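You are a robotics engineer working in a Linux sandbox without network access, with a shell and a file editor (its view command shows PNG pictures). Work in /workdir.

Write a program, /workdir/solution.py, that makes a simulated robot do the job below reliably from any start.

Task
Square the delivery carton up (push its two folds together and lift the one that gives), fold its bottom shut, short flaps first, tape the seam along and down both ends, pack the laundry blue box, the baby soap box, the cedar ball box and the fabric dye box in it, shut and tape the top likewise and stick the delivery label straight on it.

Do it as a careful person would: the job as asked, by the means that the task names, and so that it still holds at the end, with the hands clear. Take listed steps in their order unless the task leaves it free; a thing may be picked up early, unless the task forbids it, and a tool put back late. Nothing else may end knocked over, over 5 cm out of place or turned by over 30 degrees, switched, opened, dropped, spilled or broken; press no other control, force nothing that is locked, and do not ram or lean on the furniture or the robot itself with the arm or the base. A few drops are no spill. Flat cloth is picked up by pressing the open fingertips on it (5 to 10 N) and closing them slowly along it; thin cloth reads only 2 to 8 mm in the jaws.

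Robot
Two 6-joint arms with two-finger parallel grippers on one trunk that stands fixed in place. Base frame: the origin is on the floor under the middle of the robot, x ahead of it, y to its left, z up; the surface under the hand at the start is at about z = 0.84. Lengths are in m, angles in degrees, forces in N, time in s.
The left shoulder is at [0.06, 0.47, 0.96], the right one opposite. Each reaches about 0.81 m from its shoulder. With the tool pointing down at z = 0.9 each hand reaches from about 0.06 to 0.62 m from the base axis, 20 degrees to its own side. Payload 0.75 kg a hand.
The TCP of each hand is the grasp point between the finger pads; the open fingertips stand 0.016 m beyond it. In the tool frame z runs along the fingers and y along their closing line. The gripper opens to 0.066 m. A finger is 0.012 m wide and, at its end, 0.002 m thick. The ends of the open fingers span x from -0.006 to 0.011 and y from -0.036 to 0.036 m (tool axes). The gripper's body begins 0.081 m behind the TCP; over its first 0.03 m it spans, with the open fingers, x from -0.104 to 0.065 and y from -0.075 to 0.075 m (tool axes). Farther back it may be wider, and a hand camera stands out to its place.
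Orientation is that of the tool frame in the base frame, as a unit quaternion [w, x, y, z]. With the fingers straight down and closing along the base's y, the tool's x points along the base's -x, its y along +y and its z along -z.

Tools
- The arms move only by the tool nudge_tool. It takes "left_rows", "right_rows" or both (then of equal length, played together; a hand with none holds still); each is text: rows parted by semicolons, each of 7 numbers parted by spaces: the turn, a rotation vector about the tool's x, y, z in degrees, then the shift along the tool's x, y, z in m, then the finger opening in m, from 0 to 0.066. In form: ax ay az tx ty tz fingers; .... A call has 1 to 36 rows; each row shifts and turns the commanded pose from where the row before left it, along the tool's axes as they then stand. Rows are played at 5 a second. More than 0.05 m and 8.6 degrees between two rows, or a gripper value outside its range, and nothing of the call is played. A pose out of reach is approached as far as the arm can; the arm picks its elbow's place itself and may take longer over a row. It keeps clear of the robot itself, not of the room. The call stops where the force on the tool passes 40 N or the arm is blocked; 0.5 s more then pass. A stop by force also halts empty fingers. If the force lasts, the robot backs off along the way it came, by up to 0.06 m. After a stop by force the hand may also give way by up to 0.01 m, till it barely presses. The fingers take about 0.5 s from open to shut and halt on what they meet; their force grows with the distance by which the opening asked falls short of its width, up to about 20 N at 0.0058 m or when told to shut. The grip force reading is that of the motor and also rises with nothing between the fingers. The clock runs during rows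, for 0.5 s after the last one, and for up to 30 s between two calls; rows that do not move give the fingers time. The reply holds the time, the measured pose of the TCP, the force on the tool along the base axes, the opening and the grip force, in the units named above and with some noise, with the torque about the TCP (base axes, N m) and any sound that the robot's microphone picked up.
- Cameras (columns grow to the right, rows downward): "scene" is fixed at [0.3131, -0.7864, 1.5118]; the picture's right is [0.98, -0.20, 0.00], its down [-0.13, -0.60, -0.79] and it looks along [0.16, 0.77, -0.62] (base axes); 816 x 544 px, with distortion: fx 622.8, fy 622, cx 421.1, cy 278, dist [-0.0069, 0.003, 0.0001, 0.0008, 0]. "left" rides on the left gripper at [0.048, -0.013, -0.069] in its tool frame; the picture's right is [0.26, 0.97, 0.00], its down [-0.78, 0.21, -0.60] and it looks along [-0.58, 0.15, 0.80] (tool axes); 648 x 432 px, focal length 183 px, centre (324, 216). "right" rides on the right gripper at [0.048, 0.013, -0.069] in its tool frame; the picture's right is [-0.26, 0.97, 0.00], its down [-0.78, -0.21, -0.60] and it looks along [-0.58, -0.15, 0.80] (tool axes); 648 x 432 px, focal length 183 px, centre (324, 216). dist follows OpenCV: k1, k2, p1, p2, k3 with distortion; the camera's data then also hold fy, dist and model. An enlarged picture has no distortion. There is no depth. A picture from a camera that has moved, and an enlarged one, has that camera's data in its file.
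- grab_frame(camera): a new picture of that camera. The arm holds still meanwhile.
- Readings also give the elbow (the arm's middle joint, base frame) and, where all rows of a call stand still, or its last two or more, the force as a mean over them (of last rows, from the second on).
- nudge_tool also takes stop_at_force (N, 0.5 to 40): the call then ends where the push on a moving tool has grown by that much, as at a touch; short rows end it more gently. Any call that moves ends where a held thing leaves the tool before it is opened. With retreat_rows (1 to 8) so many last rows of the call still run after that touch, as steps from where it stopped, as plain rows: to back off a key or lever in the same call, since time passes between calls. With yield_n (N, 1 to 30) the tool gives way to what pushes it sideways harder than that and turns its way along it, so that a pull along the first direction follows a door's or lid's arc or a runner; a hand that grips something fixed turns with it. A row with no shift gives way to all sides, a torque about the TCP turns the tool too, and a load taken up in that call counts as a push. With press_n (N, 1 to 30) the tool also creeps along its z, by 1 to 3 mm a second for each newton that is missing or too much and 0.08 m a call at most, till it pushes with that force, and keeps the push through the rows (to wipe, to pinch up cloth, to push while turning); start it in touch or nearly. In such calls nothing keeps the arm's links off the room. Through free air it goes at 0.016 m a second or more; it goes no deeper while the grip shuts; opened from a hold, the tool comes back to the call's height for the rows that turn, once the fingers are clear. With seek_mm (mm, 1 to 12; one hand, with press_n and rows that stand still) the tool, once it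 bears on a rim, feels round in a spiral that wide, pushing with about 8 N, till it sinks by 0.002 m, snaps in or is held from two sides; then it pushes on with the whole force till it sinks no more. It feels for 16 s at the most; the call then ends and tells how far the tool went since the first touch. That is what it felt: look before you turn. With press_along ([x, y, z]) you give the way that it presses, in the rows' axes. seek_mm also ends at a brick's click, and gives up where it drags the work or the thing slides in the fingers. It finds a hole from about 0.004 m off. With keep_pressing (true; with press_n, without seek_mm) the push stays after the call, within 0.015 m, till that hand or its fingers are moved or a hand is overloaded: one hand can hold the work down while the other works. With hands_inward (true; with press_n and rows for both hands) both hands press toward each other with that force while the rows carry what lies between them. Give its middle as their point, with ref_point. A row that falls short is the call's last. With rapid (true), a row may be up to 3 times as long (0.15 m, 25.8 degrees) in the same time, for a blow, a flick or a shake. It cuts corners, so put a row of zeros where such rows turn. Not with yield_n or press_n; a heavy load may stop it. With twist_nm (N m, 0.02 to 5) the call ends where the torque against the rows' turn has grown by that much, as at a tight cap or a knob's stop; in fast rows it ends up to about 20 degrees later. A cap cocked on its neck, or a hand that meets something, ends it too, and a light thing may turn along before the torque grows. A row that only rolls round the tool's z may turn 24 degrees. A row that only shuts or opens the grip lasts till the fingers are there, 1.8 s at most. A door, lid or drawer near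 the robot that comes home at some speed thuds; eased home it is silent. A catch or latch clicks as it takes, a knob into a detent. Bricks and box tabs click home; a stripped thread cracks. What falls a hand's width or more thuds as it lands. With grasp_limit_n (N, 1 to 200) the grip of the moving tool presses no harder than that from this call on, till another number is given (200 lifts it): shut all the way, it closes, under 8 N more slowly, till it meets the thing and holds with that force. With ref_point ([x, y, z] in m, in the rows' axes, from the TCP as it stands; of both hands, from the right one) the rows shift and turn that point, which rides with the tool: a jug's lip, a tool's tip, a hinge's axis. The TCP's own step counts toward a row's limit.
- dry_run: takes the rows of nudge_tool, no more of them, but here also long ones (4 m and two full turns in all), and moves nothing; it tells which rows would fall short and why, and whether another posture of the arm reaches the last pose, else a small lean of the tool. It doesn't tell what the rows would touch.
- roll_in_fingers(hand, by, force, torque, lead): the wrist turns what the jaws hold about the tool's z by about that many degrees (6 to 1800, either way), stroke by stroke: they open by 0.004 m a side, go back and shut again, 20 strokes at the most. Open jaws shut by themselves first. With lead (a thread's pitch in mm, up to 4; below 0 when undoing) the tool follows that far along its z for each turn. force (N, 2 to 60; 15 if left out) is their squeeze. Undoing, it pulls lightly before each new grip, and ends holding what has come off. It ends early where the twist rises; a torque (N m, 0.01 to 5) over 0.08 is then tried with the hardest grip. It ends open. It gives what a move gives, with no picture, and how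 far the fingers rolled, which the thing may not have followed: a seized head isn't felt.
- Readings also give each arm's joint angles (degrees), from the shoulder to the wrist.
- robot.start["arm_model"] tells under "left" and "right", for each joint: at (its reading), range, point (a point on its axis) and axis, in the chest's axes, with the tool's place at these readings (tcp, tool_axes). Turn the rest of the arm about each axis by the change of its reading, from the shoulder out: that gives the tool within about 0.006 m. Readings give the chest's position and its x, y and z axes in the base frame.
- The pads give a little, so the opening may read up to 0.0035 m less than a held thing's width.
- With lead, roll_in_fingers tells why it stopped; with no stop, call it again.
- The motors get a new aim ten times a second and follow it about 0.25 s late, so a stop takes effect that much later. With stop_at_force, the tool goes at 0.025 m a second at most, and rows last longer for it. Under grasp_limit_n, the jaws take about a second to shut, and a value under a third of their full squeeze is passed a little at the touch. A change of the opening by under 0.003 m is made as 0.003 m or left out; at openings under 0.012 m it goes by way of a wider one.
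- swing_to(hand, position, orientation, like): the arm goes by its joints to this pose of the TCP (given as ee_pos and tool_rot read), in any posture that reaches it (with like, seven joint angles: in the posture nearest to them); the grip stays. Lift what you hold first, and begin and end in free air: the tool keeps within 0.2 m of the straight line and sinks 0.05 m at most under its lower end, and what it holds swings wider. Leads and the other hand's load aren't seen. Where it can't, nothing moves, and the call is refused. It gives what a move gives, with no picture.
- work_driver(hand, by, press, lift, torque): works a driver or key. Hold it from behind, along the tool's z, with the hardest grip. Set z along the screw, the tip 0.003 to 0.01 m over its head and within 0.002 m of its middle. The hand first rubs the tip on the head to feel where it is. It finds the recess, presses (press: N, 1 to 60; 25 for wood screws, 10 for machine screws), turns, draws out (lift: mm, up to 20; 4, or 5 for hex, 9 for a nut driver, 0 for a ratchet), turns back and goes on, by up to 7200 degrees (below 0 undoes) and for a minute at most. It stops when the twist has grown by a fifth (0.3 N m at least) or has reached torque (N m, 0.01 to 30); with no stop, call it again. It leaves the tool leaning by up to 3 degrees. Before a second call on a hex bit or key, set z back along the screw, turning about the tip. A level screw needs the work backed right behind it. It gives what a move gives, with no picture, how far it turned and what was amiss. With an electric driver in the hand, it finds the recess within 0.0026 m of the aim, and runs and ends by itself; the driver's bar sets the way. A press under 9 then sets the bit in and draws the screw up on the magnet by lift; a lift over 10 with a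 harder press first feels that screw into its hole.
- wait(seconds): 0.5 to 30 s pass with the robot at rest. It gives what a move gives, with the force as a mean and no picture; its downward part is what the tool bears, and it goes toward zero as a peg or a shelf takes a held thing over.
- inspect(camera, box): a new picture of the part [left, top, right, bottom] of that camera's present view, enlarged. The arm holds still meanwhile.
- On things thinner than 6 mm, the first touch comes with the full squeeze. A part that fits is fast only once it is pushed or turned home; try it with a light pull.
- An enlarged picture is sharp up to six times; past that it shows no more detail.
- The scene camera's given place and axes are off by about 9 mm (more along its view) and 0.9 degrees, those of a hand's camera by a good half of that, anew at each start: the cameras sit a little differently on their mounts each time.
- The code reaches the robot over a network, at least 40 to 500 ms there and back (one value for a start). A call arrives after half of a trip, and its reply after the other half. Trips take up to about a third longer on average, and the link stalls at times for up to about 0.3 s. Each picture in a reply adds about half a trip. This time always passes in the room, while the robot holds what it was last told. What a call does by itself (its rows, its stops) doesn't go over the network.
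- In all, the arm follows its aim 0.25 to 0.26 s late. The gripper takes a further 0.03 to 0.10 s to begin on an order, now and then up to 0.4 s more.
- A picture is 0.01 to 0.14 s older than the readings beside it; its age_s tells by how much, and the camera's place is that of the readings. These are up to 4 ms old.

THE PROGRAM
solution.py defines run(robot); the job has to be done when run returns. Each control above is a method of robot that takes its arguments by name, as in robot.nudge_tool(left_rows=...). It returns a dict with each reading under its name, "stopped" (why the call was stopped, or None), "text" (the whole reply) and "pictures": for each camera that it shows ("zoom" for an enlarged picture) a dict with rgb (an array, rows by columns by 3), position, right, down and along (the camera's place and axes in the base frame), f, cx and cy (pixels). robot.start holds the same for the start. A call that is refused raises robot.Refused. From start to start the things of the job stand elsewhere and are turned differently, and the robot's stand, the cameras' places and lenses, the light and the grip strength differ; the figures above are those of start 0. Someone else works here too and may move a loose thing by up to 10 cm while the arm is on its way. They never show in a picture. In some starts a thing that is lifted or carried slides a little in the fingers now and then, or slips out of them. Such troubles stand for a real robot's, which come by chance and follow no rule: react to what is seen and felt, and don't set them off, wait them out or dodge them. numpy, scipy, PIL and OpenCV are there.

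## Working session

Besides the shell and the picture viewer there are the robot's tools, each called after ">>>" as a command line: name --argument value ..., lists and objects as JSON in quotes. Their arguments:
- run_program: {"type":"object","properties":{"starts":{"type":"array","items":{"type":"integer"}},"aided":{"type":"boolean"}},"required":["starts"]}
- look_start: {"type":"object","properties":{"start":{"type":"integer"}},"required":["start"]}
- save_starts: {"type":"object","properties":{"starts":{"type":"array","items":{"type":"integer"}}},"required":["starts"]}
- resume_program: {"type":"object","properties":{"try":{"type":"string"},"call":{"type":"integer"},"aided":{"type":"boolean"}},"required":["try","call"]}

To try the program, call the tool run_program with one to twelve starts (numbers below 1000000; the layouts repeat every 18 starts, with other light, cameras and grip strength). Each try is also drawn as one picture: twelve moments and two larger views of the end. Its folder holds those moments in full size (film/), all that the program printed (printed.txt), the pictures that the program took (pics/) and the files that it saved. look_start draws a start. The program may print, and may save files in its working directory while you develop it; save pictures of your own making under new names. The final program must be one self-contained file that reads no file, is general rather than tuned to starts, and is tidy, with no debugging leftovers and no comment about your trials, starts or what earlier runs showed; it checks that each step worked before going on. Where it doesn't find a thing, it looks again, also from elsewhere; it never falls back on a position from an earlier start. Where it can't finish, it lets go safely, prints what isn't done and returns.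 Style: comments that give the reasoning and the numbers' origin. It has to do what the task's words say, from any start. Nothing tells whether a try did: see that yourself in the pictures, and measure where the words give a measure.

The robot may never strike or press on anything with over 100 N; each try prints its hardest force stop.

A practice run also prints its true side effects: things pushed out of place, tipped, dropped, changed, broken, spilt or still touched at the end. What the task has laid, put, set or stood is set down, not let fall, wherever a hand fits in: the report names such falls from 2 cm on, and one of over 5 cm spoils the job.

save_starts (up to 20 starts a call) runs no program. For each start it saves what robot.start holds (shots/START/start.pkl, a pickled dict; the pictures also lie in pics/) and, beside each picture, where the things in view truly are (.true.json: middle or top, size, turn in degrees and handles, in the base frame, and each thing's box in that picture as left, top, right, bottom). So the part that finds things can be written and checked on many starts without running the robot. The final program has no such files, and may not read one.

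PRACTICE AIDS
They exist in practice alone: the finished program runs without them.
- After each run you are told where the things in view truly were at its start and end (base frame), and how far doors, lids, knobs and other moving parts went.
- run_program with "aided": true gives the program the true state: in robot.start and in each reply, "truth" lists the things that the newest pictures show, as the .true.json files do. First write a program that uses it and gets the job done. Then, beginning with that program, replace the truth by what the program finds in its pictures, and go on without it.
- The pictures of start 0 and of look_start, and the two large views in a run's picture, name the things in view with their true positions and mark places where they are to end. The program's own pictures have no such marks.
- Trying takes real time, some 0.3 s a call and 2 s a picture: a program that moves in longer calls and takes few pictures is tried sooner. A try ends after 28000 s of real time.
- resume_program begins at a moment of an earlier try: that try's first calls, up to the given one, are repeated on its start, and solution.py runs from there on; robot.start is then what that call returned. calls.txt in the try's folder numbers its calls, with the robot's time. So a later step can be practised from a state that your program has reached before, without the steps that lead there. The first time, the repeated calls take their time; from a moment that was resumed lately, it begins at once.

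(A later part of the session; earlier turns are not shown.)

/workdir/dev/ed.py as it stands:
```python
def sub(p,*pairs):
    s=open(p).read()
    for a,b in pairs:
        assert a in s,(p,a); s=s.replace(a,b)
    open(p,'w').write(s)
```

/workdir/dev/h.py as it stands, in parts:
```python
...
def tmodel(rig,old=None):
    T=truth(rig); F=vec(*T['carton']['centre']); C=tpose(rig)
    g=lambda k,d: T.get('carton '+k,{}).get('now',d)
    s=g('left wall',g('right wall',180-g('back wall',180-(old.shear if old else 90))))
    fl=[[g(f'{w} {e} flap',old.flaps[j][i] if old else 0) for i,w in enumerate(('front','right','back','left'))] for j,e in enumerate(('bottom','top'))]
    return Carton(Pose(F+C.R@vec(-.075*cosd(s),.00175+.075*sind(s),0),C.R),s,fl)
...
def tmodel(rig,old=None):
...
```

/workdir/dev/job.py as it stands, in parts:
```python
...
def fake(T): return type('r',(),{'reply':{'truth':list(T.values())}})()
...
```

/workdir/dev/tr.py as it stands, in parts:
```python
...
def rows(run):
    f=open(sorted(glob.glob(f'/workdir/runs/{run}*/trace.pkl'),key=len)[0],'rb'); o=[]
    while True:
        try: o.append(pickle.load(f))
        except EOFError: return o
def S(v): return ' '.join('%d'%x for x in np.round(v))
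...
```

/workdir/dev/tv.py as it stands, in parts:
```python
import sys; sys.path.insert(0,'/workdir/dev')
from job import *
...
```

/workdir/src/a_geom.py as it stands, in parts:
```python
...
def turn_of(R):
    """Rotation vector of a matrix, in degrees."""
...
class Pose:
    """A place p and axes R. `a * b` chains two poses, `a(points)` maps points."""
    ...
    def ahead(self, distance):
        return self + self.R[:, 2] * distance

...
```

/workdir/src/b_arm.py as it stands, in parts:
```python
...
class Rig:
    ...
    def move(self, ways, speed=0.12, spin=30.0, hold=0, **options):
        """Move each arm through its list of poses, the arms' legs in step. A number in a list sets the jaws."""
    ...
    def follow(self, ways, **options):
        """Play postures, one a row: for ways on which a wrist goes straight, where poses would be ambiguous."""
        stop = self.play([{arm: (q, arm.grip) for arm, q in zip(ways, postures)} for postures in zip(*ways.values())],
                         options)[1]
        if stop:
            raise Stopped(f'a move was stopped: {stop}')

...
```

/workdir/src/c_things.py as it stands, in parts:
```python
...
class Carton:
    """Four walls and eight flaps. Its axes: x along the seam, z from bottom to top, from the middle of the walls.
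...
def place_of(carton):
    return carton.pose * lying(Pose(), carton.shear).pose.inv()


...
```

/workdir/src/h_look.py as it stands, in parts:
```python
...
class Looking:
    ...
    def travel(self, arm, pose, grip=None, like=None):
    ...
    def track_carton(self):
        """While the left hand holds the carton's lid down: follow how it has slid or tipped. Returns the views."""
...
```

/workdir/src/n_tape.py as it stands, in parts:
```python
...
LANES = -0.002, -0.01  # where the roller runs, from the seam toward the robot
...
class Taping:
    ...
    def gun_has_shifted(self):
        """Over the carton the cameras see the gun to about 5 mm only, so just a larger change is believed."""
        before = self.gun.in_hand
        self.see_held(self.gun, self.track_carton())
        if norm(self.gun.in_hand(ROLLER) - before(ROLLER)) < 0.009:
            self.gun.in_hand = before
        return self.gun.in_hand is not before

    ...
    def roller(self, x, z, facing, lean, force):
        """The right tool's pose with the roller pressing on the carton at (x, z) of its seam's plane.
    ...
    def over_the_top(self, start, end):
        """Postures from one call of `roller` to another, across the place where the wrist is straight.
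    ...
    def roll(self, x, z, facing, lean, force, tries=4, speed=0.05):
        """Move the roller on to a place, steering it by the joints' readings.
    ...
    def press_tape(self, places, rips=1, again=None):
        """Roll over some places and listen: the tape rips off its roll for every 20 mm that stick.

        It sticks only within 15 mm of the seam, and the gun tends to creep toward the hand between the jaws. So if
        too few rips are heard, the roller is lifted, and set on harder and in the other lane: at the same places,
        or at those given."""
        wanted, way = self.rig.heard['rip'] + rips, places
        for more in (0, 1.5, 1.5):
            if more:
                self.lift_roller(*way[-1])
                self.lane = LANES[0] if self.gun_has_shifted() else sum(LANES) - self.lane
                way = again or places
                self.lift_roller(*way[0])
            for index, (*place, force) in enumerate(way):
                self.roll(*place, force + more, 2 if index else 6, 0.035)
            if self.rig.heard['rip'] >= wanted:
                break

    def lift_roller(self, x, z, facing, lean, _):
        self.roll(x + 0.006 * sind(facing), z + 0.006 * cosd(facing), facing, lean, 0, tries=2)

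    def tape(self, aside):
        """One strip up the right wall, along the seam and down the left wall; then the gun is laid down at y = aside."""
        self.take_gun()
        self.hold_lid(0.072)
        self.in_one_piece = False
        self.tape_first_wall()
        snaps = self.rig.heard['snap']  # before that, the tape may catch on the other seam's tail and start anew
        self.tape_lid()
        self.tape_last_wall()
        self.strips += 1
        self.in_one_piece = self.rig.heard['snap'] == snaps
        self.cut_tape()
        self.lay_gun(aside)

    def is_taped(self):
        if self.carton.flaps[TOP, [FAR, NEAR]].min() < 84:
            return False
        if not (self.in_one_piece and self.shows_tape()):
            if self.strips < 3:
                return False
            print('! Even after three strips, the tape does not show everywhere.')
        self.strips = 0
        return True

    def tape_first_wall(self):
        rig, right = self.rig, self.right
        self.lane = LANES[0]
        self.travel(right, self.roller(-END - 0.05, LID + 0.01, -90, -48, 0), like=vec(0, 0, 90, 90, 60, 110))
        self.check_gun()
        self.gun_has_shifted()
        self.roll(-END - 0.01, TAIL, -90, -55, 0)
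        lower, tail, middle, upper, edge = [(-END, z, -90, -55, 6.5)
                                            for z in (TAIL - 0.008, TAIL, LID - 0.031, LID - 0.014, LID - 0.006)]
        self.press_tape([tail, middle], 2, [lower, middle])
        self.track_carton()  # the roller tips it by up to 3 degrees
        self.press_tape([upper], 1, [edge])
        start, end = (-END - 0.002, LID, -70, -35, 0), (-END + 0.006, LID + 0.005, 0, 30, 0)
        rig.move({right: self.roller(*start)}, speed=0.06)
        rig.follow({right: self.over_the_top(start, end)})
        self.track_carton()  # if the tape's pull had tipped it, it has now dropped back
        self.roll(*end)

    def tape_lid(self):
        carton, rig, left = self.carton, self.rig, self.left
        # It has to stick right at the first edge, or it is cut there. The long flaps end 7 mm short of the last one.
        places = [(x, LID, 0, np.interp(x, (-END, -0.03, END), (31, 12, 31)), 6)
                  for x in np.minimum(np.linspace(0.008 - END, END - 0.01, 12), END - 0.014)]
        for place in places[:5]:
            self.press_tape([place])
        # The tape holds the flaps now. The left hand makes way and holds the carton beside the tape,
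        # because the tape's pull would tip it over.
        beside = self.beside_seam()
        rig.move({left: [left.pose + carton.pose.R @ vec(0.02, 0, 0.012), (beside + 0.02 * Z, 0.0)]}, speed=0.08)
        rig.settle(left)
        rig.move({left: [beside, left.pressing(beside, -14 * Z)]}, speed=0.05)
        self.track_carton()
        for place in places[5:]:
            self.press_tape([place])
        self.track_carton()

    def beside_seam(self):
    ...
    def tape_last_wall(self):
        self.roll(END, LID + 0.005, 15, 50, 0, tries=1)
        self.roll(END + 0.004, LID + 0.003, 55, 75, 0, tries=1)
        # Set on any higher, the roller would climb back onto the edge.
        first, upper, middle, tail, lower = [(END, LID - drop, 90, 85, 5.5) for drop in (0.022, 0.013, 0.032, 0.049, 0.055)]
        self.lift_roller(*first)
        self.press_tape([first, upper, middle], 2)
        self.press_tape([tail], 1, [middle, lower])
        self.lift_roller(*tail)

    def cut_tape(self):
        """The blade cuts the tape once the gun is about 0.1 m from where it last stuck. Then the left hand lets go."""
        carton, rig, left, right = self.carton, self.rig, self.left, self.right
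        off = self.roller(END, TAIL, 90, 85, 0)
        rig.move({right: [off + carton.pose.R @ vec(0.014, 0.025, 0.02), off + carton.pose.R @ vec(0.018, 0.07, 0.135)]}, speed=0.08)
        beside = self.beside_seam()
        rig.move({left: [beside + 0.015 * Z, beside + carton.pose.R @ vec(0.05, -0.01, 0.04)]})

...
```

```bash
cd /workdir/dev; cat > /tmp/e1.py <<'EOF'
import sys; sys.path.insert(0,'/workdir/dev')
from ed import sub
sub('/workdir/src/n_tape.py',
("""        wanted, way = self.rig.heard['rip'] + rips, places
        for more in (0, 1.5, 1.5):
            if more:
                self.lift_roller(*way[-1])
                self.lane = LANES[0] if self.gun_has_shifted() else sum(LANES) - self.lane
                way = again or places
                self.lift_roller(*way[0])
            for index, (*place, force) in enumerate(way):
                self.roll(*place, force + more, 2 if index else 6, 0.035)
            if self.rig.heard['rip'] >= wanted:
                break
""","""        wanted, way = self.rig.heard['rip'] + rips, places
        for more in (0, 1.5, 1.5):
            if more:
                self.lift_roller(*way[-1])
                self.lane = LANES[0] if self.gun_has_shifted() else sum(LANES) - self.lane
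                way = again or places
                self.lift_roller(*way[0])
            for index, (*place, force) in enumerate(way):
                self.roll(*place, force + more, 2 if index else 6, 0.035)
            if self.rig.heard['rip'] >= wanted:
                break

    def tape_along(self, places):
        \"\"\"Roll on in steps of 10 mm. A rip comes with every second one, and is overdue at the third.\"\"\"
        silent = []
        for place in places:
            heard, silent = self.rig.heard['rip'], silent + [place]
            self.press_tape([place], len(silent) == 3, silent)
            if self.rig.heard['rip'] > heard or len(silent) == 3:
                silent = []
"""),
("""        self.in_one_piece = False
        self.tape_first_wall()
        snaps = self.rig.heard['snap']  # before that, the tape may catch on the other seam's tail and start anew
        self.tape_lid()
        self.tape_last_wall()
        self.strips += 1
        self.in_one_piece = self.rig.heard['snap'] == snaps
        self.cut_tape()
""","""        self.in_one_piece = False
        self.tape_first_wall()
        # The tails of the two seams overlap. There the tape may catch on the other one and be cut, which does no harm.
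        snaps = self.rig.heard['snap']
        self.tape_lid()
        self.tape_last_wall()
        in_one_piece = self.rig.heard['snap'] == snaps
        self.tape_tail()
        self.strips, self.in_one_piece = self.strips + 1, in_one_piece
        self.cut_tape()
"""),
("""        if self.carton.flaps[TOP, [FAR, NEAR]].min() < 84:
""","""        if self.carton.flaps[TOP, [FAR, NEAR]].min() < 76:  # a shut flap is seen to 11 degrees; a loose one rests below 65
"""),
("""        self.press_tape([upper], 1, [edge])
        start, end = (-END - 0.002, LID, -70, -35, 0), (-END + 0.006, LID + 0.005, 0, 30, 0)
        rig.move({right: self.roller(*start)}, speed=0.06)
        rig.follow({right: self.over_the_top(start, end)})
        self.track_carton()  # if the tape's pull had tipped it, it has now dropped back
        self.roll(*end)

    def tape_lid(self):
        carton, rig, left = self.carton, self.rig, self.left
        # It has to stick right at the first edge, or it is cut there. The long flaps end 7 mm short of the last one.
        places = [(x, LID, 0, np.interp(x, (-END, -0.03, END), (31, 12, 31)), 6)
                  for x in np.minimum(np.linspace(0.008 - END, END - 0.01, 12), END - 0.014)]
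        for place in places[:5]:
            self.press_tape([place])
""","""        self.press_tape([upper], 1, [edge])

    def tape_lid(self):
        carton, rig, left, right = self.carton, self.rig, self.left, self.right
        heard, start, end = rig.heard['rip'], (-END - 0.002, LID, -70, -35, 0), (-END + 0.006, LID + 0.005, 0, 30, 0)
        rig.move({right: self.roller(*start)}, speed=0.06)
        rig.follow({right: self.over_the_top(start, end)})
        self.track_carton()  # if the tape's pull had tipped it, it has now dropped back
        self.roll(*end)
        # It has to stick right at the first edge, or it is cut there. The long flaps end 7 mm short of the last one.
        places = [(x, LID, 0, np.interp(x, (-END, -0.03, END), (31, 12, 31)), 6)
                  for x in np.linspace(0.008 - END, END - 0.014, 22)]
        self.press_tape(places[:1], rig.heard['rip'] == heard)
        self.tape_along(places[1:9])
"""),
("""        for place in places[5:]:
            self.press_tape([place])
        self.track_carton()
""","""        self.tape_along(places[9:])
        self.track_carton()
"""),
("""        first, upper, middle, tail, lower = [(END, LID - drop, 90, 85, 5.5) for drop in (0.022, 0.013, 0.032, 0.049, 0.055)]
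        self.lift_roller(*first)
        self.press_tape([first, upper, middle], 2)
        self.press_tape([tail], 1, [middle, lower])
""","""        places = [(END, LID - drop, 90, 85, 5.5) for drop in (0.022, 0.013, 0.032)]
        self.lift_roller(*places[0])
        self.press_tape(places, 2)

    def tape_tail(self):
        middle, tail, lower = [(END, LID - drop, 90, 85, 5.5) for drop in (0.032, 0.049, 0.055)]
        self.press_tape([tail], 1, [middle, lower])
"""),
("""    def tape_first_wall(self):
        rig, right = self.rig, self.right
        self.lane = LANES[0]
        self.travel(right, self.roller""","""    def tape_first_wall(self):
        self.lane = LANES[0]
        self.travel(self.right, self.roller"""),
)
EOF
python3 /tmp/e1.py; cd /workdir/runs; grep -hE "^(!|\[.*(felt|lift))" 116_start32/log.txt | cut -c1-200 | head -50; grep -n "felt\|lift" 116_start32/log.txt | head -40
```

```text
! square the carton up: not yet
! square the carton up: not yet
! square the carton up: not yet
! square the carton up: not yet
! square the carton up: not yet
```

```bash
cd /workdir/runs; awk '/== square/,/== short/' 116_start32/log.txt | cut -c1-170 | head -60; for r in 116_start*; do echo $r $(awk '/== square/,/== short/' $r/log.txt | grep -c "not yet"); done; grep -n "def note" -A8 ../dev/job.py
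```

```text
== square call 60 t=75 made 59
[66] see carton 0.99 [491 -241 846] s 90 sh 2 [0 0 0 0] err [0.2 -0.2 -0.1] -0.0 0.0 [0 0 0 0]
[86] see carton 0.99 [496 -237 846] s 87 sh 2 [0 0 0 0] err [0. 0.3 0.1] -0.0 0.4 [0 0 0 0]
! square the carton up: not yet
[92] see carton 0.98 [496 -237 846] s 87 sh 2 [0 0 0 0] err [0.3 0.1 -0. ] -0.1 0.3 [0 0 0 0]
[118] see carton 1.00 [498 -235 846] s 87 sh 2 [0 0 0 0] err [-0.3 0.3 0. ] -0.0 0.3 [0 0 0 0]
! square the carton up: not yet
[124] see carton 0.98 [499 -236 846] s 87 sh 2 [0 0 0 0] err [-0.1 -0.3 -0.2] -0.1 0.2 [0 0 0 0]
[150] see carton 1.00 [502 -235 847] s 86 sh 2 [0 0 0 0] err [-0.2 0.3 0.1] -0.1 0.2 [0 0 0 0]
! square the carton up: not yet
[156] see carton 0.99 [502 -235 846] s 86 sh 2 [0 0 0 0] err [0.1 -0.2 -0.2] -0.1 0.1 [0 0 0 0]
[182] see carton 0.99 [505 -235 847] s 86 sh 2 [0 0 0 0] err [-0.1 0.4 0.2] -0.1 0.2 [0 0 0 0]
! square the carton up: not yet
[188] see carton 0.98 [505 -236 846] s 86 sh 2 [0 0 0 0] err [-0.2 -0.3 0. ] -0.1 0.1 [0 0 0 0]
[214] see carton 0.95 [514 -162 919] s 86 sh 87 [0 0 0 0] err [0. -0. 0.1] 0.2 0.4 [0 0 0 -1]
! square the carton up: not yet
[220] see carton 0.91 [514 -163 919] s 86 sh 87 [0 0 0 0] err [0.4 -1. 0.3] 0.1 0.4 [0 0 0 -1]
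[233] see carton 0.85 [418 -181 966] s 119 sh 92 [-1 1 -1 0] err [-0.1 -1.2 0.2] -0.0 0.6 [-1 -1 -1 0]
== short call 233 t=273 made 232
116_start19 1
116_start21 1
116_start22 1
116_start24 1
116_start25 1
116_start32 5
116_start35 1
116_start9 1
63:    def note(s,tag):
64-        t=s.true_carton() if s.verbose else None
65-        if t: print('  ',tag,f'n={s.robot._n}','dC',mm(t.pose.p-s.carton.pose.p),'ds %.0f sh %.0f'%(wrap(t.seam-s.carton.seam),t.shear),t.flaps[1].round().astype(int),*['%s%s op%.0f'%(a.name[0],mm(a.pose.p-a.goal.p),a.opening*1000) for a in s.rig.arms],*heard(s.rig))
66-    def look(s,tag):
67-        if not s.verbose or not s.T: return
68-        c=s.true_carton(); R=s.right; P,_=s.true_pose(s.gun); P=P or R.pose*s.gun.in_hand; Ci=s.carton.pose.inv()
69-        print('  ',*mm((tag[0],tag[1]-LID)),'dC',mm((Ci*c.pose).p),'ro',mm(c.pose.inv()(P(ROLLER))-LID*Z),'miss',mm(Ci.R@tag[3]),'st',mm(Ci.R@s.steer),'piv%.0f'%math.degrees(math.asin((R.pose.inv()*P).R[2,0])),*[x[7:] for x in heard(s.rig)])
70-    def tl(s,tag):
71-        t=truth(s.rig).get('label'); Ci=s.carton.pose.inv()
```

```bash
cd /workdir; cat src/c_things.py; cat dev/tr.py | head -60
```

```text
from b_arm import *
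# ---------------------------------------------------------------- the things

TABLE = 0.84
CARD = 0.0035
LONG, WIDE, FLAP = 0.22, 0.15, 0.076  # the carton inside, and the length of its flaps
HINGE = (0.0505, 0.0467)  # the long and the short flaps' creases, from the middle of the walls
END, SIDE, LID = LONG / 2 + CARD, WIDE / 2 + CARD, HINGE[0] + CARD / 2  # half the shut carton's outside
BOTTOM, TOP = 0, 1
FAR, RIGHT, NEAR, LEFT = range(4)  # the walls, as the carton stands before the robot


class Carton:
    """Four walls and eight flaps. Its axes: x along the seam, z from bottom to top, from the middle of the walls.

    Walls count round from the one that starts on the table. `shear` is 2 degrees flat and 90 square;
    a flap is at 0 in line with its wall and at 90 shut."""

    name, colours, holder = 'carton', ['card', 'tape'], None

    def __init__(self, pose, shear=2.0, flaps=None):
        self.pose, self.shear = pose, shear
        self.flaps = np.zeros((2, 4)) if flaps is None else np.array(flaps, float)

    def walls(self):
        """Per wall: the middle of its card, its direction, its outward normal and its length."""
        side = vec(-cosd(self.shear), sind(self.shear), 0) * WIDE
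        corners = [LONG / 2 * X - side / 2, -LONG / 2 * X - side / 2, -LONG / 2 * X + side / 2, LONG / 2 * X + side / 2]
        for a, b in zip(corners, corners[1:] + corners[:1]):
            along = unit(b - a)
            out = vec(-along[1], along[0], 0)
            yield (a + b) / 2 + out * CARD / 2, along, out, norm(b - a)

    def blocks(self):
        """Per wall three blocks: the wall, its bottom flap and its top flap."""
        parts = []
        for i, (middle, along, out, length) in enumerate(self.walls()):
            parts.append(block(middle, (length, CARD, 2 * HINGE[i % 2]), np.column_stack([along, out, Z])))
            for end, up in ((BOTTOM, -Z), (TOP, Z)):
                c, s = cosd(self.flaps[end, i]), sind(self.flaps[end, i])
                parts.append(block(middle + up * HINGE[i % 2] + (up * c - out * s) * FLAP / 2,
                                   (length - 2 * CARD, CARD, FLAP),
                                   np.column_stack([along, out * c + up * s, up * c - out * s])))
        return self.pose(np.array(parts))

    def flap(self, wall, angle):
        """The axes of an upper flap at that angle: along its crease, out to its edge, out of its outer face."""
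        middle, along, out, _ = list(self.walls())[wall]
        c, s = cosd(angle), sind(angle)
        return self.pose * Pose(middle + Z * HINGE[wall % 2], np.column_stack([along, Z * c - out * s, out * c + Z * s]))

    def copy(self):
        return Carton(self.pose, self.shear, self.flaps)

    def come_to_rest(self):
        """Stand level on the table again, after a hand has tipped it."""
        self.pose = Pose(self.pose.p, rot_z(self.seam))
        self.pose += Z * (TABLE - self.blocks()[..., 2].min())

    def touch(self, wall, angle, along, radius, R, opening, face=1):
        """The tool's pose with the fingers just touching an upper flap, on its outer (1) or inner (-1) face."""
        flap = self.flap(wall, angle)
        pose = tip(flap((along, radius, 0)), R)
        points = (flap.inv() * pose)(finger_points(opening, 5))
        over = (np.abs(points[:, 0]) < (LONG, WIDE)[wall % 2] / 2 - CARD) & (np.abs(points[:, 1] - FLAP / 2) < FLAP / 2)
        return pose + flap.R[:, 2] * face * (CARD / 2 - (points[over, 2] * face).min())

    @property
    def lies(self):
        return abs(self.pose.R[2, 2]) < 0.5

    @property
    def seam(self):
        return heading(self.pose.R[:, 0])


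LYING = np.column_stack([Y, Z, X])  # the lying carton's axes in those of its place


def lying(place, shear):
    """The carton lying on its long wall. `place` is the middle of that wall's underside; its x points to the top."""
    return Carton(place * Pose((0, -cosd(shear) * WIDE / 2, CARD + sind(shear) * WIDE / 2), LYING), shear)


def place_of(carton):
    return carton.pose * lying(Pose(), carton.shear).pose.inv()


# The tape gun's axes: x from the handle to the nose, y toward the roll, from the middle of its outline.
ROLLER, ROLLER_RADIUS = vec(0.141, -0.0495, 0), 0.0125
ROLL, ROLL_RADIUS = vec(0.035, 0.0085, 0), 0.054
HANDLE = vec(-0.072, -0.0165, 0)  # where it is held
GUN_BLOCKS = np.array([span((-0.153, -0.02), (-0.028, -0.005), (-0.015, 0.015)),
                       span((-0.019, 0.089), (-0.046, 0.063), (-0.03, 0.03)),
                       span((0.089, 0.154), (-0.062, -0.01), (-0.03, 0.03))])
# What shows red or orange of it: the handle, and the roll as a prism of 20 sides.
GUN_SHAPE = np.array([span((-0.153, -0.029), (-0.0275, -0.0055), (-0.015, 0.015))]
                     + [block(ROLL, (1.99 * ROLL_RADIUS, 0.315 * ROLL_RADIUS, 0.048), rot_z(a)) for a in range(0, 180, 18)])
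BOARD = 0.011  # the boards' thickness
LABEL = vec(0.114, 0.076, 0.0004)
FEEDER = vec(0.118, 0.12, 0.075)
GOODS = (('laundry blue box', 'blue', (0.07, 0.042, 0.036)), ('baby soap box', 'pink', (0.08, 0.046, 0.034)),
         ('cedar ball box', 'green', (0.074, 0.044, 0.038)), ('fabric dye box', 'purple', (0.066, 0.04, 0.032)))


class Thing:
    """A rigid thing: a cuboid of that size with x along its length, unless its parts are given."""

    def __init__(self, name, colours, size, parts=None, shape=None, handle=0 * X):
        self.name, self.colours, self.size, self.handle = name, colours, vec(*size), handle
        self.parts = block((0, 0, 0), size)[None] if parts is None else parts
        self.shape = self.parts if shape is None else shape  # the parts that have its colours
        self.pose = self.holder = self.in_hand = self.pinch = None

    def blocks(self):
        return (self.holder.pose * self.in_hand if self.holder else self.pose)(self.parts)
"""python3 dev/tr.py RUN a b: per call the true carton against the believed one, the tips and the roller"""
from job import *
def rows(run):
    f=open(sorted(glob.glob(f'/workdir/runs/{run}*/trace.pkl'),key=len)[0],'rb'); o=[]
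    while True:
        try: o.append(pickle.load(f))
        except EOFError: return o
def S(v): return ' '.join('%d'%x for x in np.round(v))
if __name__=='__main__':
    a,b=map(int,sys.argv[2:4]); old=None
    for r in rows(sys.argv[1]):
        if not r['carton']: continue
        B=Carton(Pose(*r['carton'][:2]),*r['carton'][2:]); t=old=tmodel(fake(r['truth']),old) or old
        if not a<=r['n']<=b: continue
        if not t.lies: t=canon(t,B.seam)
        d=B.pose.inv()*t.pose; L,R=[Pose(x[0],x[1]) for x in r['arms']]; Ti=t.pose.inv()
        o=[r['n'],'dC',S(d.p*1000),'/',' '.join('%.1f'%x for x in turn_of(d.R)),'sh%.0f'%t.shear,S(t.flaps[1]),'| L',S((Ti(L.ahead(TIP).p)-LID*Z)*1000)]
        g=r['truth'].get('red tape gun')
        if r['gun'] and g:
            P=R.inv(); c=P(g['centre']); u=unit(c-P(g['handles'][0])-.0165*Y); w=unit(np.cross(u,Y)); G=R*Pose(c,np.column_stack([u,np.cross(w,u),w]))
            I=Pose(*r['gun']); goal=Pose(*r['arms'][1][2:4]); ax=Ti.R@G.R[:,2]
            o+=['| ro',S((Ti(G(ROLLER))-LID*Z)*1000),'ax',S(np.degrees(ax[::2])*np.sign(ax[1])),'defl',S(Ti.R@((R*I)(ROLLER)-(goal*I)(ROLLER))*1000)]
        else: o+=['| R',S((Ti(R.ahead(TIP).p)-LID*Z)*1000),'op',S([x[4]*1000 for x in r['arms']])]
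        print(*o,*[h[7:] for h in r['heard']])
```

```bash
cd /workdir/dev; cat > /tmp/lip.py <<'EOF'
import sys; sys.path.insert(0,'/workdir/dev')
from tr import *
a,b=map(int,sys.argv[2:4]); old=None
for r in rows(sys.argv[1]):
    if not r['carton']: continue
    B=Carton(Pose(*r['carton'][:2]),*r['carton'][2:]); t=old=tmodel(fake(r['truth']),old) or old
    if not a<=r['n']<=b: continue
    P=place_of(B); T=place_of(t); d=P.inv()*T; L,R=[Pose(x[0],x[1]) for x in r['arms']]; Lg,Rg=[Pose(x[2],x[3]) for x in r['arms']]
    Pi=Pose(P.p*(1,1,0)+TABLE*Z,P.R).inv()
    lt=Pi(L.ahead(TIP).p)+(HINGE[0]+FLAP)*X; lg=Pi(Lg.ahead(TIP).p)+(HINGE[0]+FLAP)*X
    f=[Pi(R((0,s*r['arms'][1][4]/2,TIP)))+(LONG/2+WIDE)*Y for s in (-1,1)]
    print(r['n'],'dC',S(d.p*1000),' '.join('%.1f'%x for x in turn_of(d.R)),'sh%.0f'%t.shear,'| L',np.round(lt*1000,1),'goal',S(lg*1000),'| R',S(f[0]*1000),'/',S(f[1]*1000),'dz %.1f'%((R.p-Rg.p)[2]*1000))
EOF
python3 /tmp/lip.py 116_start32 66 80; python3 /tmp/lip.py 116_start32 92 112;  python3 /tmp/lip.py 116_start32 188 206; echo; python3 /tmp/lip.py 116_start22 62 84
```

```text
66 dC 0 0 0 0.1 -0.1 0.0 sh2 | L [-13.8   9.9  52.3] goal -14 10 50 | R -38 -6 54 / -38 59 62 dz 0.6
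67 dC 0 0 0 0.1 -0.1 0.0 sh2 | L [-14.7   8.3  12.5] goal -14 10 12 | R -40 -6 20 / -40 60 28 dz 1.0
68 dC 0 0 0 0.1 -0.1 0.0 sh2 | L [-14.3  10.4  10.6] goal -14 10 12 | R -39 -7 19 / -40 59 26 dz -0.6
69 dC 0 0 0 0.1 -0.1 0.0 sh2 | L [-15.   11.2  10. ] goal -14 10 12 | R -39 -8 19 / -40 58 27 dz -0.4
70 dC 0 0 0 0.1 -0.1 0.0 sh2 | L [-14.6  11.   11.8] goal -14 10 12 | R -39 -8 19 / -39 58 27 dz -0.4
71 dC 0 0 2 1.2 -0.0 0.0 sh2 | L [-14.6  12.1   0.4] goal -15 12 -7 | R -40 -7 3 / -40 58 11 dz 0.1
72 dC 0 0 3 1.5 -0.1 0.0 sh2 | L [-13.8  12.1   8.1] goal -14 10 8 | R -40 -7 3 / -40 58 11 dz -0.0
73 dC 0 0 3 1.6 -0.1 0.0 sh2 | L [-12.8   9.4  10.7] goal -14 10 8 | R -40 -7 3 / -40 58 11 dz -0.1
74 dC 0 0 3 1.6 -0.1 0.0 sh2 | L [-14.   10.2   9.5] goal -14 10 8 | R -40 -7 3 / -40 58 11 dz -0.2
75 dC 0 0 3 1.6 -0.1 0.0 sh2 | L [-14.4  10.4   9. ] goal -14 10 8 | R -40 -7 3 / -40 58 11 dz -0.2
76 dC 4 -2 3 1.6 -0.1 -1.3 sh2 | L [-1.4 10.4  6.9] goal 3 10 8 | R -40 -7 3 / -40 58 11 dz -0.3
77 dC 6 -2 3 1.6 -0.1 -1.8 sh2 | L [-0.9 10.7  0.2] goal 1 15 -17 | R -40 -7 2 / -40 59 11 dz -0.3
78 dC 9 4 0 0.1 -0.1 -2.8 sh2 | L [-0.9 10.7  0.2] goal 1 15 -17 | R -41 6 8 / -41 72 19 dz -0.1
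79 dC 9 4 0 0.1 -0.1 -2.8 sh2 | L [-44.7  11.2  27.9] goal -44 10 30 | R -39 -2 67 / -40 63 78 dz -0.4
80 dC 9 4 0 0.1 -0.1 -2.8 sh2 | L [-45.   12.4  27.8] goal -44 10 30 | R -39 -2 67 / -39 63 78 dz 0.1
92 dC 0 0 0 0.1 -0.1 0.0 sh2 | L [-14.2  10.3  51.6] goal -14 10 50 | R -39 -7 53 / -39 59 61 dz 0.4
93 dC 0 0 0 0.1 -0.1 0.0 sh2 | L [-15.3  10.9  15.9] goal -14 10 12 | R -41 -8 19 / -41 58 27 dz 0.5
94 dC 0 0 0 0.1 -0.1 0.0 sh2 | L [-14.8  11.9   5.5] goal -14 10 12 | R -41 -8 19 / -41 58 27 dz 0.0
95 dC 0 0 0 0.1 -0.1 0.0 sh2 | L [-12.9  11.    9. ] goal -14 10 12 | R -41 -7 19 / -41 58 27 dz -0.1
96 dC 0 0 0 0.1 -0.1 0.0 sh2 | L [-14.8   9.7  11.5] goal -14 10 12 | R -41 -7 19 / -41 58 27 dz -0.3
97 dC 0 0 3 1.2 -0.1 0.0 sh2 | L [-16.4   7.9   0.1] goal -15 12 -7 | R -40 -8 3 / -40 58 11 dz 0.7
98 dC 0 0 4 2.0 -0.1 0.0 sh2 | L [-15.7   8.3   6.5] goal -14 10 8 | R -40 -8 2 / -40 58 10 dz -0.8
99 dC 0 0 4 2.0 -0.1 0.0 sh2 | L [-13.6   8.5  12. ] goal -14 10 8 | R -40 -8 2 / -40 58 10 dz -0.9
100 dC 0 0 4 2.0 -0.1 0.0 sh2 | L [-15.2  10.3   7.5] goal -14 10 8 | R -40 -8 2 / -40 58 10 dz -0.9
101 dC 0 0 4 2.0 -0.1 0.0 sh2 | L [-15.6  10.6   7.5] goal -14 10 8 | R -40 -8 2 / -40 58 10 dz -0.9
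102 dC 2 0 4 2.0 -0.1 -0.4 sh2 | L [-0.3  9.   8.6] goal 3 10 8 | R -40 -8 2 / -39 58 10 dz -0.9
103 dC 2 0 3 1.1 -0.1 -0.5 sh2 | L [1.3 9.2 5. ] goal 0 15 -17 | R -39 -7 3 / -39 58 11 dz 0.1
104 dC 2 1 0 0.1 -0.1 0.1 sh2 | L [0.5 9.7 2.9] goal 0 15 -17 | R -37 2 6 / -37 67 13 dz 2.6
105 dC 0 1 17 0.1 -6.3 0.2 sh2 | L [0.1 9.7 3.3] goal 0 15 -17 | R -39 2 19 / -39 65 37 dz -4.2
106 dC 2 2 1 0.1 -0.2 0.3 sh2 | L [0.2 9.9 3.1] goal 0 15 -17 | R -42 14 45 / -42 74 72 dz -1.8
107 dC 2 2 1 0.1 -0.2 0.3 sh2 | L [0.3 9.8 3. ] goal 0 15 -17 | R -39 41 93 / -39 100 123 dz -1.6
108 dC 2 1 0 0.0 -0.1 0.2 sh2 | L [0.4 9.8 2.9] goal 0 15 -17 | R -39 246 110 / -39 288 160 dz 0.9
109 dC 3 1 0 0.0 -0.1 0.2 sh2 | L [0.5 9.7 2.9] goal 0 15 -17 | R -38 248 110 / -38 290 161 dz 1.4
110 dC 3 1 0 0.0 -0.1 0.2 sh2 | L [0.6 9.6 2.9] goal 0 15 -17 | R -42 107 166 / -42 150 216 dz -1.2
111 dC 3 1 0 0.0 -0.2 0.0 sh2 | L [-45.   11.1  31.6] goal -44 10 30 | R -41 60 204 / -41 102 255 dz -1.3
112 dC 3 1 0 0.0 -0.2 0.0 sh2 | L [-44.7  11.6  31.3] goal -44 10 30 | R -41 60 205 / -41 102 255 dz -0.6
188 dC 0 0 0 0.1 -0.1 0.1 sh2 | L [-14.5   9.9  52. ] goal -14 10 50 | R -41 -8 52 / -41 58 60 dz -1.2
189 dC 0 0 0 0.1 -0.1 0.1 sh2 | L [-15.4   9.3  14.4] goal -14 10 12 | R -40 -7 19 / -40 58 27 dz 0.2
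190 dC 0 0 0 0.1 -0.1 0.1 sh2 | L [-16.6   9.8   9.6] goal -14 10 12 | R -41 -7 19 / -40 58 27 dz -0.2
191 dC 0 0 0 0.1 -0.1 0.1 sh2 | L [-13.6   8.9  12.9] goal -14 10 12 | R -41 -8 19 / -40 58 27 dz -0.2
192 dC 0 0 0 0.1 -0.1 0.1 sh2 | L [-13.1   9.5  13.2] goal -14 10 12 | R -41 -8 19 / -41 58 27 dz -0.4
193 dC 0 0 2 1.2 -0.2 0.1 sh2 | L [-13.1  11.5  -0.1] goal -15 12 -7 | R -40 -8 3 / -39 58 11 dz -0.1
194 dC 0 -1 3 1.5 -0.3 -0.1 sh2 | L [-11.8  10.2   7.5] goal -14 10 9 | R -40 -8 3 / -40 58 11 dz -0.5
195 dC 0 0 3 1.7 -0.2 -0.2 sh2 | L [-12.    8.4  13.8] goal -14 10 9 | R -40 -8 2 / -40 58 10 dz -0.8
196 dC 0 -1 4 2.0 -0.2 -0.2 sh2 | L [-14.3   9.6   9.8] goal -14 10 9 | R -40 -8 2 / -40 58 10 dz -1.2
197 dC 0 -1 4 2.0 -0.2 -0.2 sh2 | L [-14.6   9.1   9.6] goal -14 10 9 | R -41 -8 2 / -40 58 10 dz -1.3
198 dC 3 -1 4 2.1 -0.3 -0.9 sh2 | L [-0.2  8.4 10. ] goal 3 10 9 | R -41 -8 2 / -40 58 10 dz -1.5
199 dC 3 -1 3 1.6 -0.4 -1.2 sh2 | L [1.  9.7 5.8] goal 0 15 -16 | R -41 -7 2 / -40 58 10 dz -1.2
200 dC 2 1 0 0.2 -0.4 -0.1 sh2 | L [-0.5 10.   2.8] goal 0 15 -16 | R -38 2 5 / -37 68 13 dz 1.8
201 dC 2 1 0 0.2 -0.2 -0.1 sh8 | L [-0.5 10.1  2.8] goal 0 15 -16 | R -39 3 21 / -39 67 39 dz -2.6
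202 dC 3 2 0 0.1 -0.2 -0.1 sh17 | L [-0.4 10.1  2.8] goal 0 15 -16 | R -39 8 43 / -39 68 70 dz -4.4
203 dC 3 2 0 0.1 -0.4 0.2 sh39 | L [-0.1 10.3  2.9] goal 0 15 -16 | R -39 35 94 / -38 94 124 dz -1.0
204 dC 3 2 0 0.1 -0.1 0.2 sh131 | L [ 0.1 10.3  2.8] goal 0 15 -16 | R -39 243 113 / -38 285 163 dz 3.2
205 dC 4 2 1 0.2 -0.1 -0.1 sh132 | L [ 0.5 10.7  3. ] goal 0 15 -16 | R -38 244 112 / -38 287 163 dz 2.7
206 dC 4 2 0 0.1 -0.3 -0.1 sh87 | L [ 0.5 10.6  3. ] goal 0 15 -16 | R -40 106 165 / -40 148 216 dz -2.1

62 dC 0 0 0 0.1 -0.0 0.0 sh2 | L [-14.9  25.8  50.6] goal -15 25 50 | R -39 -6 54 / -39 60 62 dz 1.0
63 dC 0 0 0 0.1 -0.0 0.0 sh2 | L [-14.9  25.8  50.6] goal -15 25 50 | R -39 -6 54 / -39 60 62 dz 1.0
64 dC 0 0 0 0.1 -0.0 0.0 sh2 | L [-15.9  23.7  12.8] goal -15 25 12 | R -41 -6 21 / -41 59 29 dz 2.2
65 dC 0 0 0 0.1 -0.0 0.0 sh2 | L [-14.   26.    9.9] goal -15 25 12 | R -41 -7 17 / -40 59 25 dz -2.4
66 dC 0 0 0 0.1 -0.0 0.0 sh2 | L [-14.2  26.5  11.9] goal -15 25 12 | R -40 -8 18 / -39 57 27 dz -0.5
67 dC 0 0 0 0.1 -0.0 0.0 sh2 | L [-13.8  25.5  14. ] goal -15 25 12 | R -39 -8 20 / -39 57 28 dz 0.7
68 dC 0 0 1 0.3 -0.0 0.0 sh2 | L [-14.5  25.8   0.9] goal -16 27 -7 | R -39 -7 5 / -39 59 13 dz 2.1
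69 dC 0 0 3 1.4 -0.0 0.0 sh2 | L [-15.   25.8   9.3] goal -15 25 9 | R -39 -7 4 / -39 59 12 dz 0.7
70 dC 0 0 3 1.6 -0.0 0.0 sh2 | L [-14.2  23.4  13.6] goal -15 25 9 | R -40 -7 4 / -40 59 11 dz 0.5
71 dC 0 0 4 1.8 -0.1 -0.0 sh2 | L [-15.4  25.2   7.7] goal -15 25 9 | R -40 -7 3 / -40 59 11 dz 0.1
72 dC 0 0 4 1.8 -0.1 -0.0 sh2 | L [-14.7  26.    8.2] goal -15 25 9 | R -40 -6 3 / -40 59 11 dz -0.1
73 dC 3 -1 4 2.0 0.0 -1.1 sh2 | L [-0.3 25.1  9.1] goal 2 25 9 | R -40 -6 3 / -40 59 11 dz -0.4
74 dC 4 -1 1 0.2 -0.1 -1.1 sh2 | L [ 0.6 25.   3.9] goal -1 30 -17 | R -39 -6 5 / -40 59 13 dz 2.0
75 dC 4 0 0 0.1 0.0 -1.1 sh2 | L [ 0.6 25.   3.7] goal -1 30 -17 | R -38 0 6 / -37 66 14 dz 2.8
76 dC 4 0 0 -0.0 0.0 -1.0 sh8 | L [ 1.3 25.5  4. ] goal -1 30 -17 | R -37 2 23 / -37 66 41 dz -0.7
77 dC 4 1 0 0.2 0.0 -1.1 sh16 | L [ 1.6 25.6  4. ] goal -1 30 -17 | R -38 7 44 / -38 67 70 dz -3.7
78 dC 4 1 0 -0.0 -0.1 -1.0 sh39 | L [ 1.8 25.7  4. ] goal -1 30 -17 | R -39 35 94 / -39 94 124 dz -0.7
79 dC 4 1 0 0.0 0.2 -1.0 sh131 | L [ 2.3 25.6  3.7] goal -1 30 -17 | R -38 242 113 / -38 285 164 dz 4.2
80 dC 4 2 0 0.0 0.4 -1.0 sh132 | L [ 2.4 25.6  3.7] goal -1 30 -17 | R -37 244 113 / -37 287 163 dz 3.3
81 dC 4 2 0 0.1 0.0 -1.0 sh88 | L [ 2.6 25.6  3.7] goal -1 30 -17 | R -39 106 168 / -39 148 219 dz 0.9
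82 dC 4 2 0 0.1 0.0 -1.0 sh88 | L [-45.1  25.   33.3] goal -45 25 30 | R -40 60 207 / -40 103 258 dz 1.5
83 dC 4 2 0 0.1 0.0 -1.0 sh88 | L [-45.4  26.   32.7] goal -45 25 30 | R -40 60 208 / -40 102 259 dz 2.5
84 dC 4 2 0 0.1 0.1 -1.0 sh88 | L [-69.2  62.3 136. ] goal -45 25 30 | R -40 60 209 / -40 102 259 dz 2.9
```

```bash
cd /workdir/runs; for r in 11[1-6]_start*; do [ -f $r/log.txt ] && grep -q "== square" $r/log.txt && echo -n "$r:$(grep -c 'square the carton up' $r/log.txt) "; done; echo; cd ../dev; python3 tr.py 116_start22 140 175 | cut -c1-170; grep -E "^(==|!)" ../runs/116_start22/log.txt | cut -c1-150
```

```text
111_start6:1 111_start7:1 111_start8:1 112_start10:1 112_start11:1 112_start12:12 112_start13:1 112_start15:1 112_start16:1 112_start22:2 115_start12:2 115_start18:1 115_start19:1 115_start20:1 115_start21:1 115_start22:5 115_start23:1 115_start9:1 116_start19:1 116_start21:1 116_start22:1 116_start24:1 116_start25:1 116_start32:5 116_start35:1 116_start9:1 
140 dC -3 -2 0 / -0.1 -0.0 -0.9 sh93 0 91 0 86 | L 201 -65 108 | R 110 -9 53 op 66 66
141 dC -3 -2 0 / -0.1 -0.0 -0.9 sh93 0 91 0 86 | L 201 -65 108 | R 110 -9 53 op 66 66
142 dC -3 -2 0 / 0.0 -0.0 -1.0 sh93 0 91 0 86 | L 200 -65 108 | R -25 167 147 op 66 66
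143 dC -3 -2 0 / 0.0 -0.0 -1.0 sh93 0 91 0 86 | L 200 -65 108 | R -25 167 147 op 66 66
144 dC -3 -2 0 / 0.0 -0.0 -1.0 sh93 0 91 0 86 | L 200 -65 108 | R -25 167 147 op 66 66
145 dC 0 0 0 / -0.0 -0.0 0.3 sh93 0 91 0 86 | L 200 -66 109 | R 88 149 168 op 66 66
146 dC 0 0 0 / 0.0 -0.0 0.2 sh93 0 91 0 86 | L 200 -65 109 | R 89 99 75 op 66 66
147 dC 0 0 0 / 0.0 -0.0 0.2 sh93 0 91 0 86 | L 200 -66 109 | R 88 98 74 op 0 66
148 dC 0 0 0 / 0.0 -0.0 0.2 sh93 0 91 0 86 | L 134 -130 151 | R 88 99 73 op 0 66
149 dC 0 0 0 / -0.0 -0.0 0.3 sh93 0 91 0 86 | L 82 -106 76 | R 88 98 73 op 0 66
150 dC 0 0 0 / -0.0 -0.1 0.3 sh93 0 91 0 86 | L 82 -106 76 | R 88 98 73 op 0 66
151 dC 0 0 0 / -0.0 -0.0 0.3 sh93 0 91 0 86 | L 82 -106 76 | R 88 98 73 op 0 66
152 dC 0 0 0 / -0.0 -0.0 0.3 sh93 0 91 0 86 | L 82 -106 76 | R 88 98 73 op 0 66
153 dC 0 0 0 / -0.0 -0.0 0.3 sh93 0 91 0 86 | L 81 -105 54 | R 87 99 54 op 0 66
154 dC 0 0 0 / -0.0 -0.0 0.3 sh93 0 91 0 86 | L 82 -107 52 | R 88 99 52 op 0 66
155 dC 0 0 0 / -0.0 -0.0 0.3 sh93 0 91 0 86 | L 82 -107 53 | R 89 100 52 op 0 66
156 dC 0 0 0 / -0.0 -0.0 0.3 sh93 0 91 0 86 | L 82 -107 53 | R 90 99 55 op 0 66
157 dC -9 -8 0 / -0.1 0.1 10.2 sh92 20 91 41 88 | L 83 -60 54 | R 104 35 46 op 0 66
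158 dC -9 -8 0 / -0.0 0.1 10.2 sh92 20 91 41 88 | L 83 -60 54 | R 104 35 46 op 0 66
159 dC -9 -8 0 / -0.0 0.1 10.4 sh92 20 91 41 88 | L 83 -60 54 | R 103 35 46 op 0 66
160 dC -9 -8 0 / -0.1 0.2 10.4 sh92 20 91 41 88 | L 83 -60 54 | R 103 35 46 op 0 66
161 dC -8 -7 0 / -0.1 0.5 10.7 sh92 90 91 90 90 | L 87 -22 8 | R 104 14 6 op 0 66
162 dC -9 -8 0 / -0.1 0.1 10.7 sh92 90 90 90 90 | L 88 -21 8 | R 104 15 5 op 0 66
163 dC -9 -10 0 / -0.0 -0.1 10.8 sh92 53 90 53 88 | L 81 -57 56 | R 106 40 52 op 0 66
164 dC -9 -10 0 / -0.0 -0.1 10.8 sh92 53 90 53 88 | L 111 -79 89 | R 112 67 99 op 0 66
165 dC -9 -10 0 / -0.1 -0.0 10.8 sh92 53 90 53 88 | L 114 -79 87 | R 113 67 100 op 66 66
166 dC -9 -10 0 / -0.1 -0.1 10.8 sh92 53 90 53 88 | L 217 -26 105 | R 113 67 101 op 66 66
167 dC -9 -10 0 / -0.1 -0.1 10.8 sh92 53 90 53 88 | L 217 -26 105 | R 113 67 101 op 66 66
168 dC -9 -10 0 / -0.1 -0.1 10.8 sh92 53 90 53 88 | L 219 -26 104 | R 15 176 144 op 66 66
169 dC -9 -10 0 / -0.1 -0.1 10.8 sh92 53 90 53 88 | L 219 -26 104 | R 15 176 144 op 66 66
170 dC -9 -10 0 / -0.1 -0.1 10.8 sh92 53 90 53 88 | L 219 -26 104 | R 15 176 144 op 66 66
171 dC 1 1 0 / -0.0 -0.1 -0.2 sh92 53 90 53 88 | L 220 -26 104 | R 14 176 146 op 66 66
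172 dC 1 1 0 / -0.0 -0.1 -0.2 sh92 53 90 53 88 | L 253 -33 199 | R 15 201 247 op 66 66
173 dC 1 1 0 / -0.1 -0.0 -0.2 sh92 53 90 53 88 | L 206 -30 106 | R 14 201 248 op 66 66
174 dC 1 1 0 / -0.1 -0.0 -0.2 sh92 53 90 53 88 | L 206 -30 106 | R 14 201 248 op 66 66
175 dC 1 1 0 / -0.1 -0.1 -0.2 sh92 53 90 53 88 | L 206 -30 105 | R 7 167 145 op 66 66
== survey call 1 t=0 made 0
== square call 57 t=75 made 56
! square the carton up: not yet
== short call 108 t=140 made 107
== crease call 124 t=165 made 123
== long call 144 t=198 made 143
== tape call 170 t=234 made 169
! slide the carton back: the right hand cannot reach the end of the carton
== turn call 326 t=423 made 321
! slide the carton back: the right hand cannot reach the end of the carton
! turn the carton over: the right hand has no free way to [0.557 -0.297 0.954]
! turn the carton over: not yet
! slide the carton back: the right hand cannot reach the end of the carton
! turn the carton over: the right hand has no free way to [0.557 -0.297 0.954]
! turn the carton over: not yet
! slide the carton back: the right hand cannot reach the end of the carton
! turn the carton over: the right hand has no free way to [0.557 -0.297 0.954]
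```

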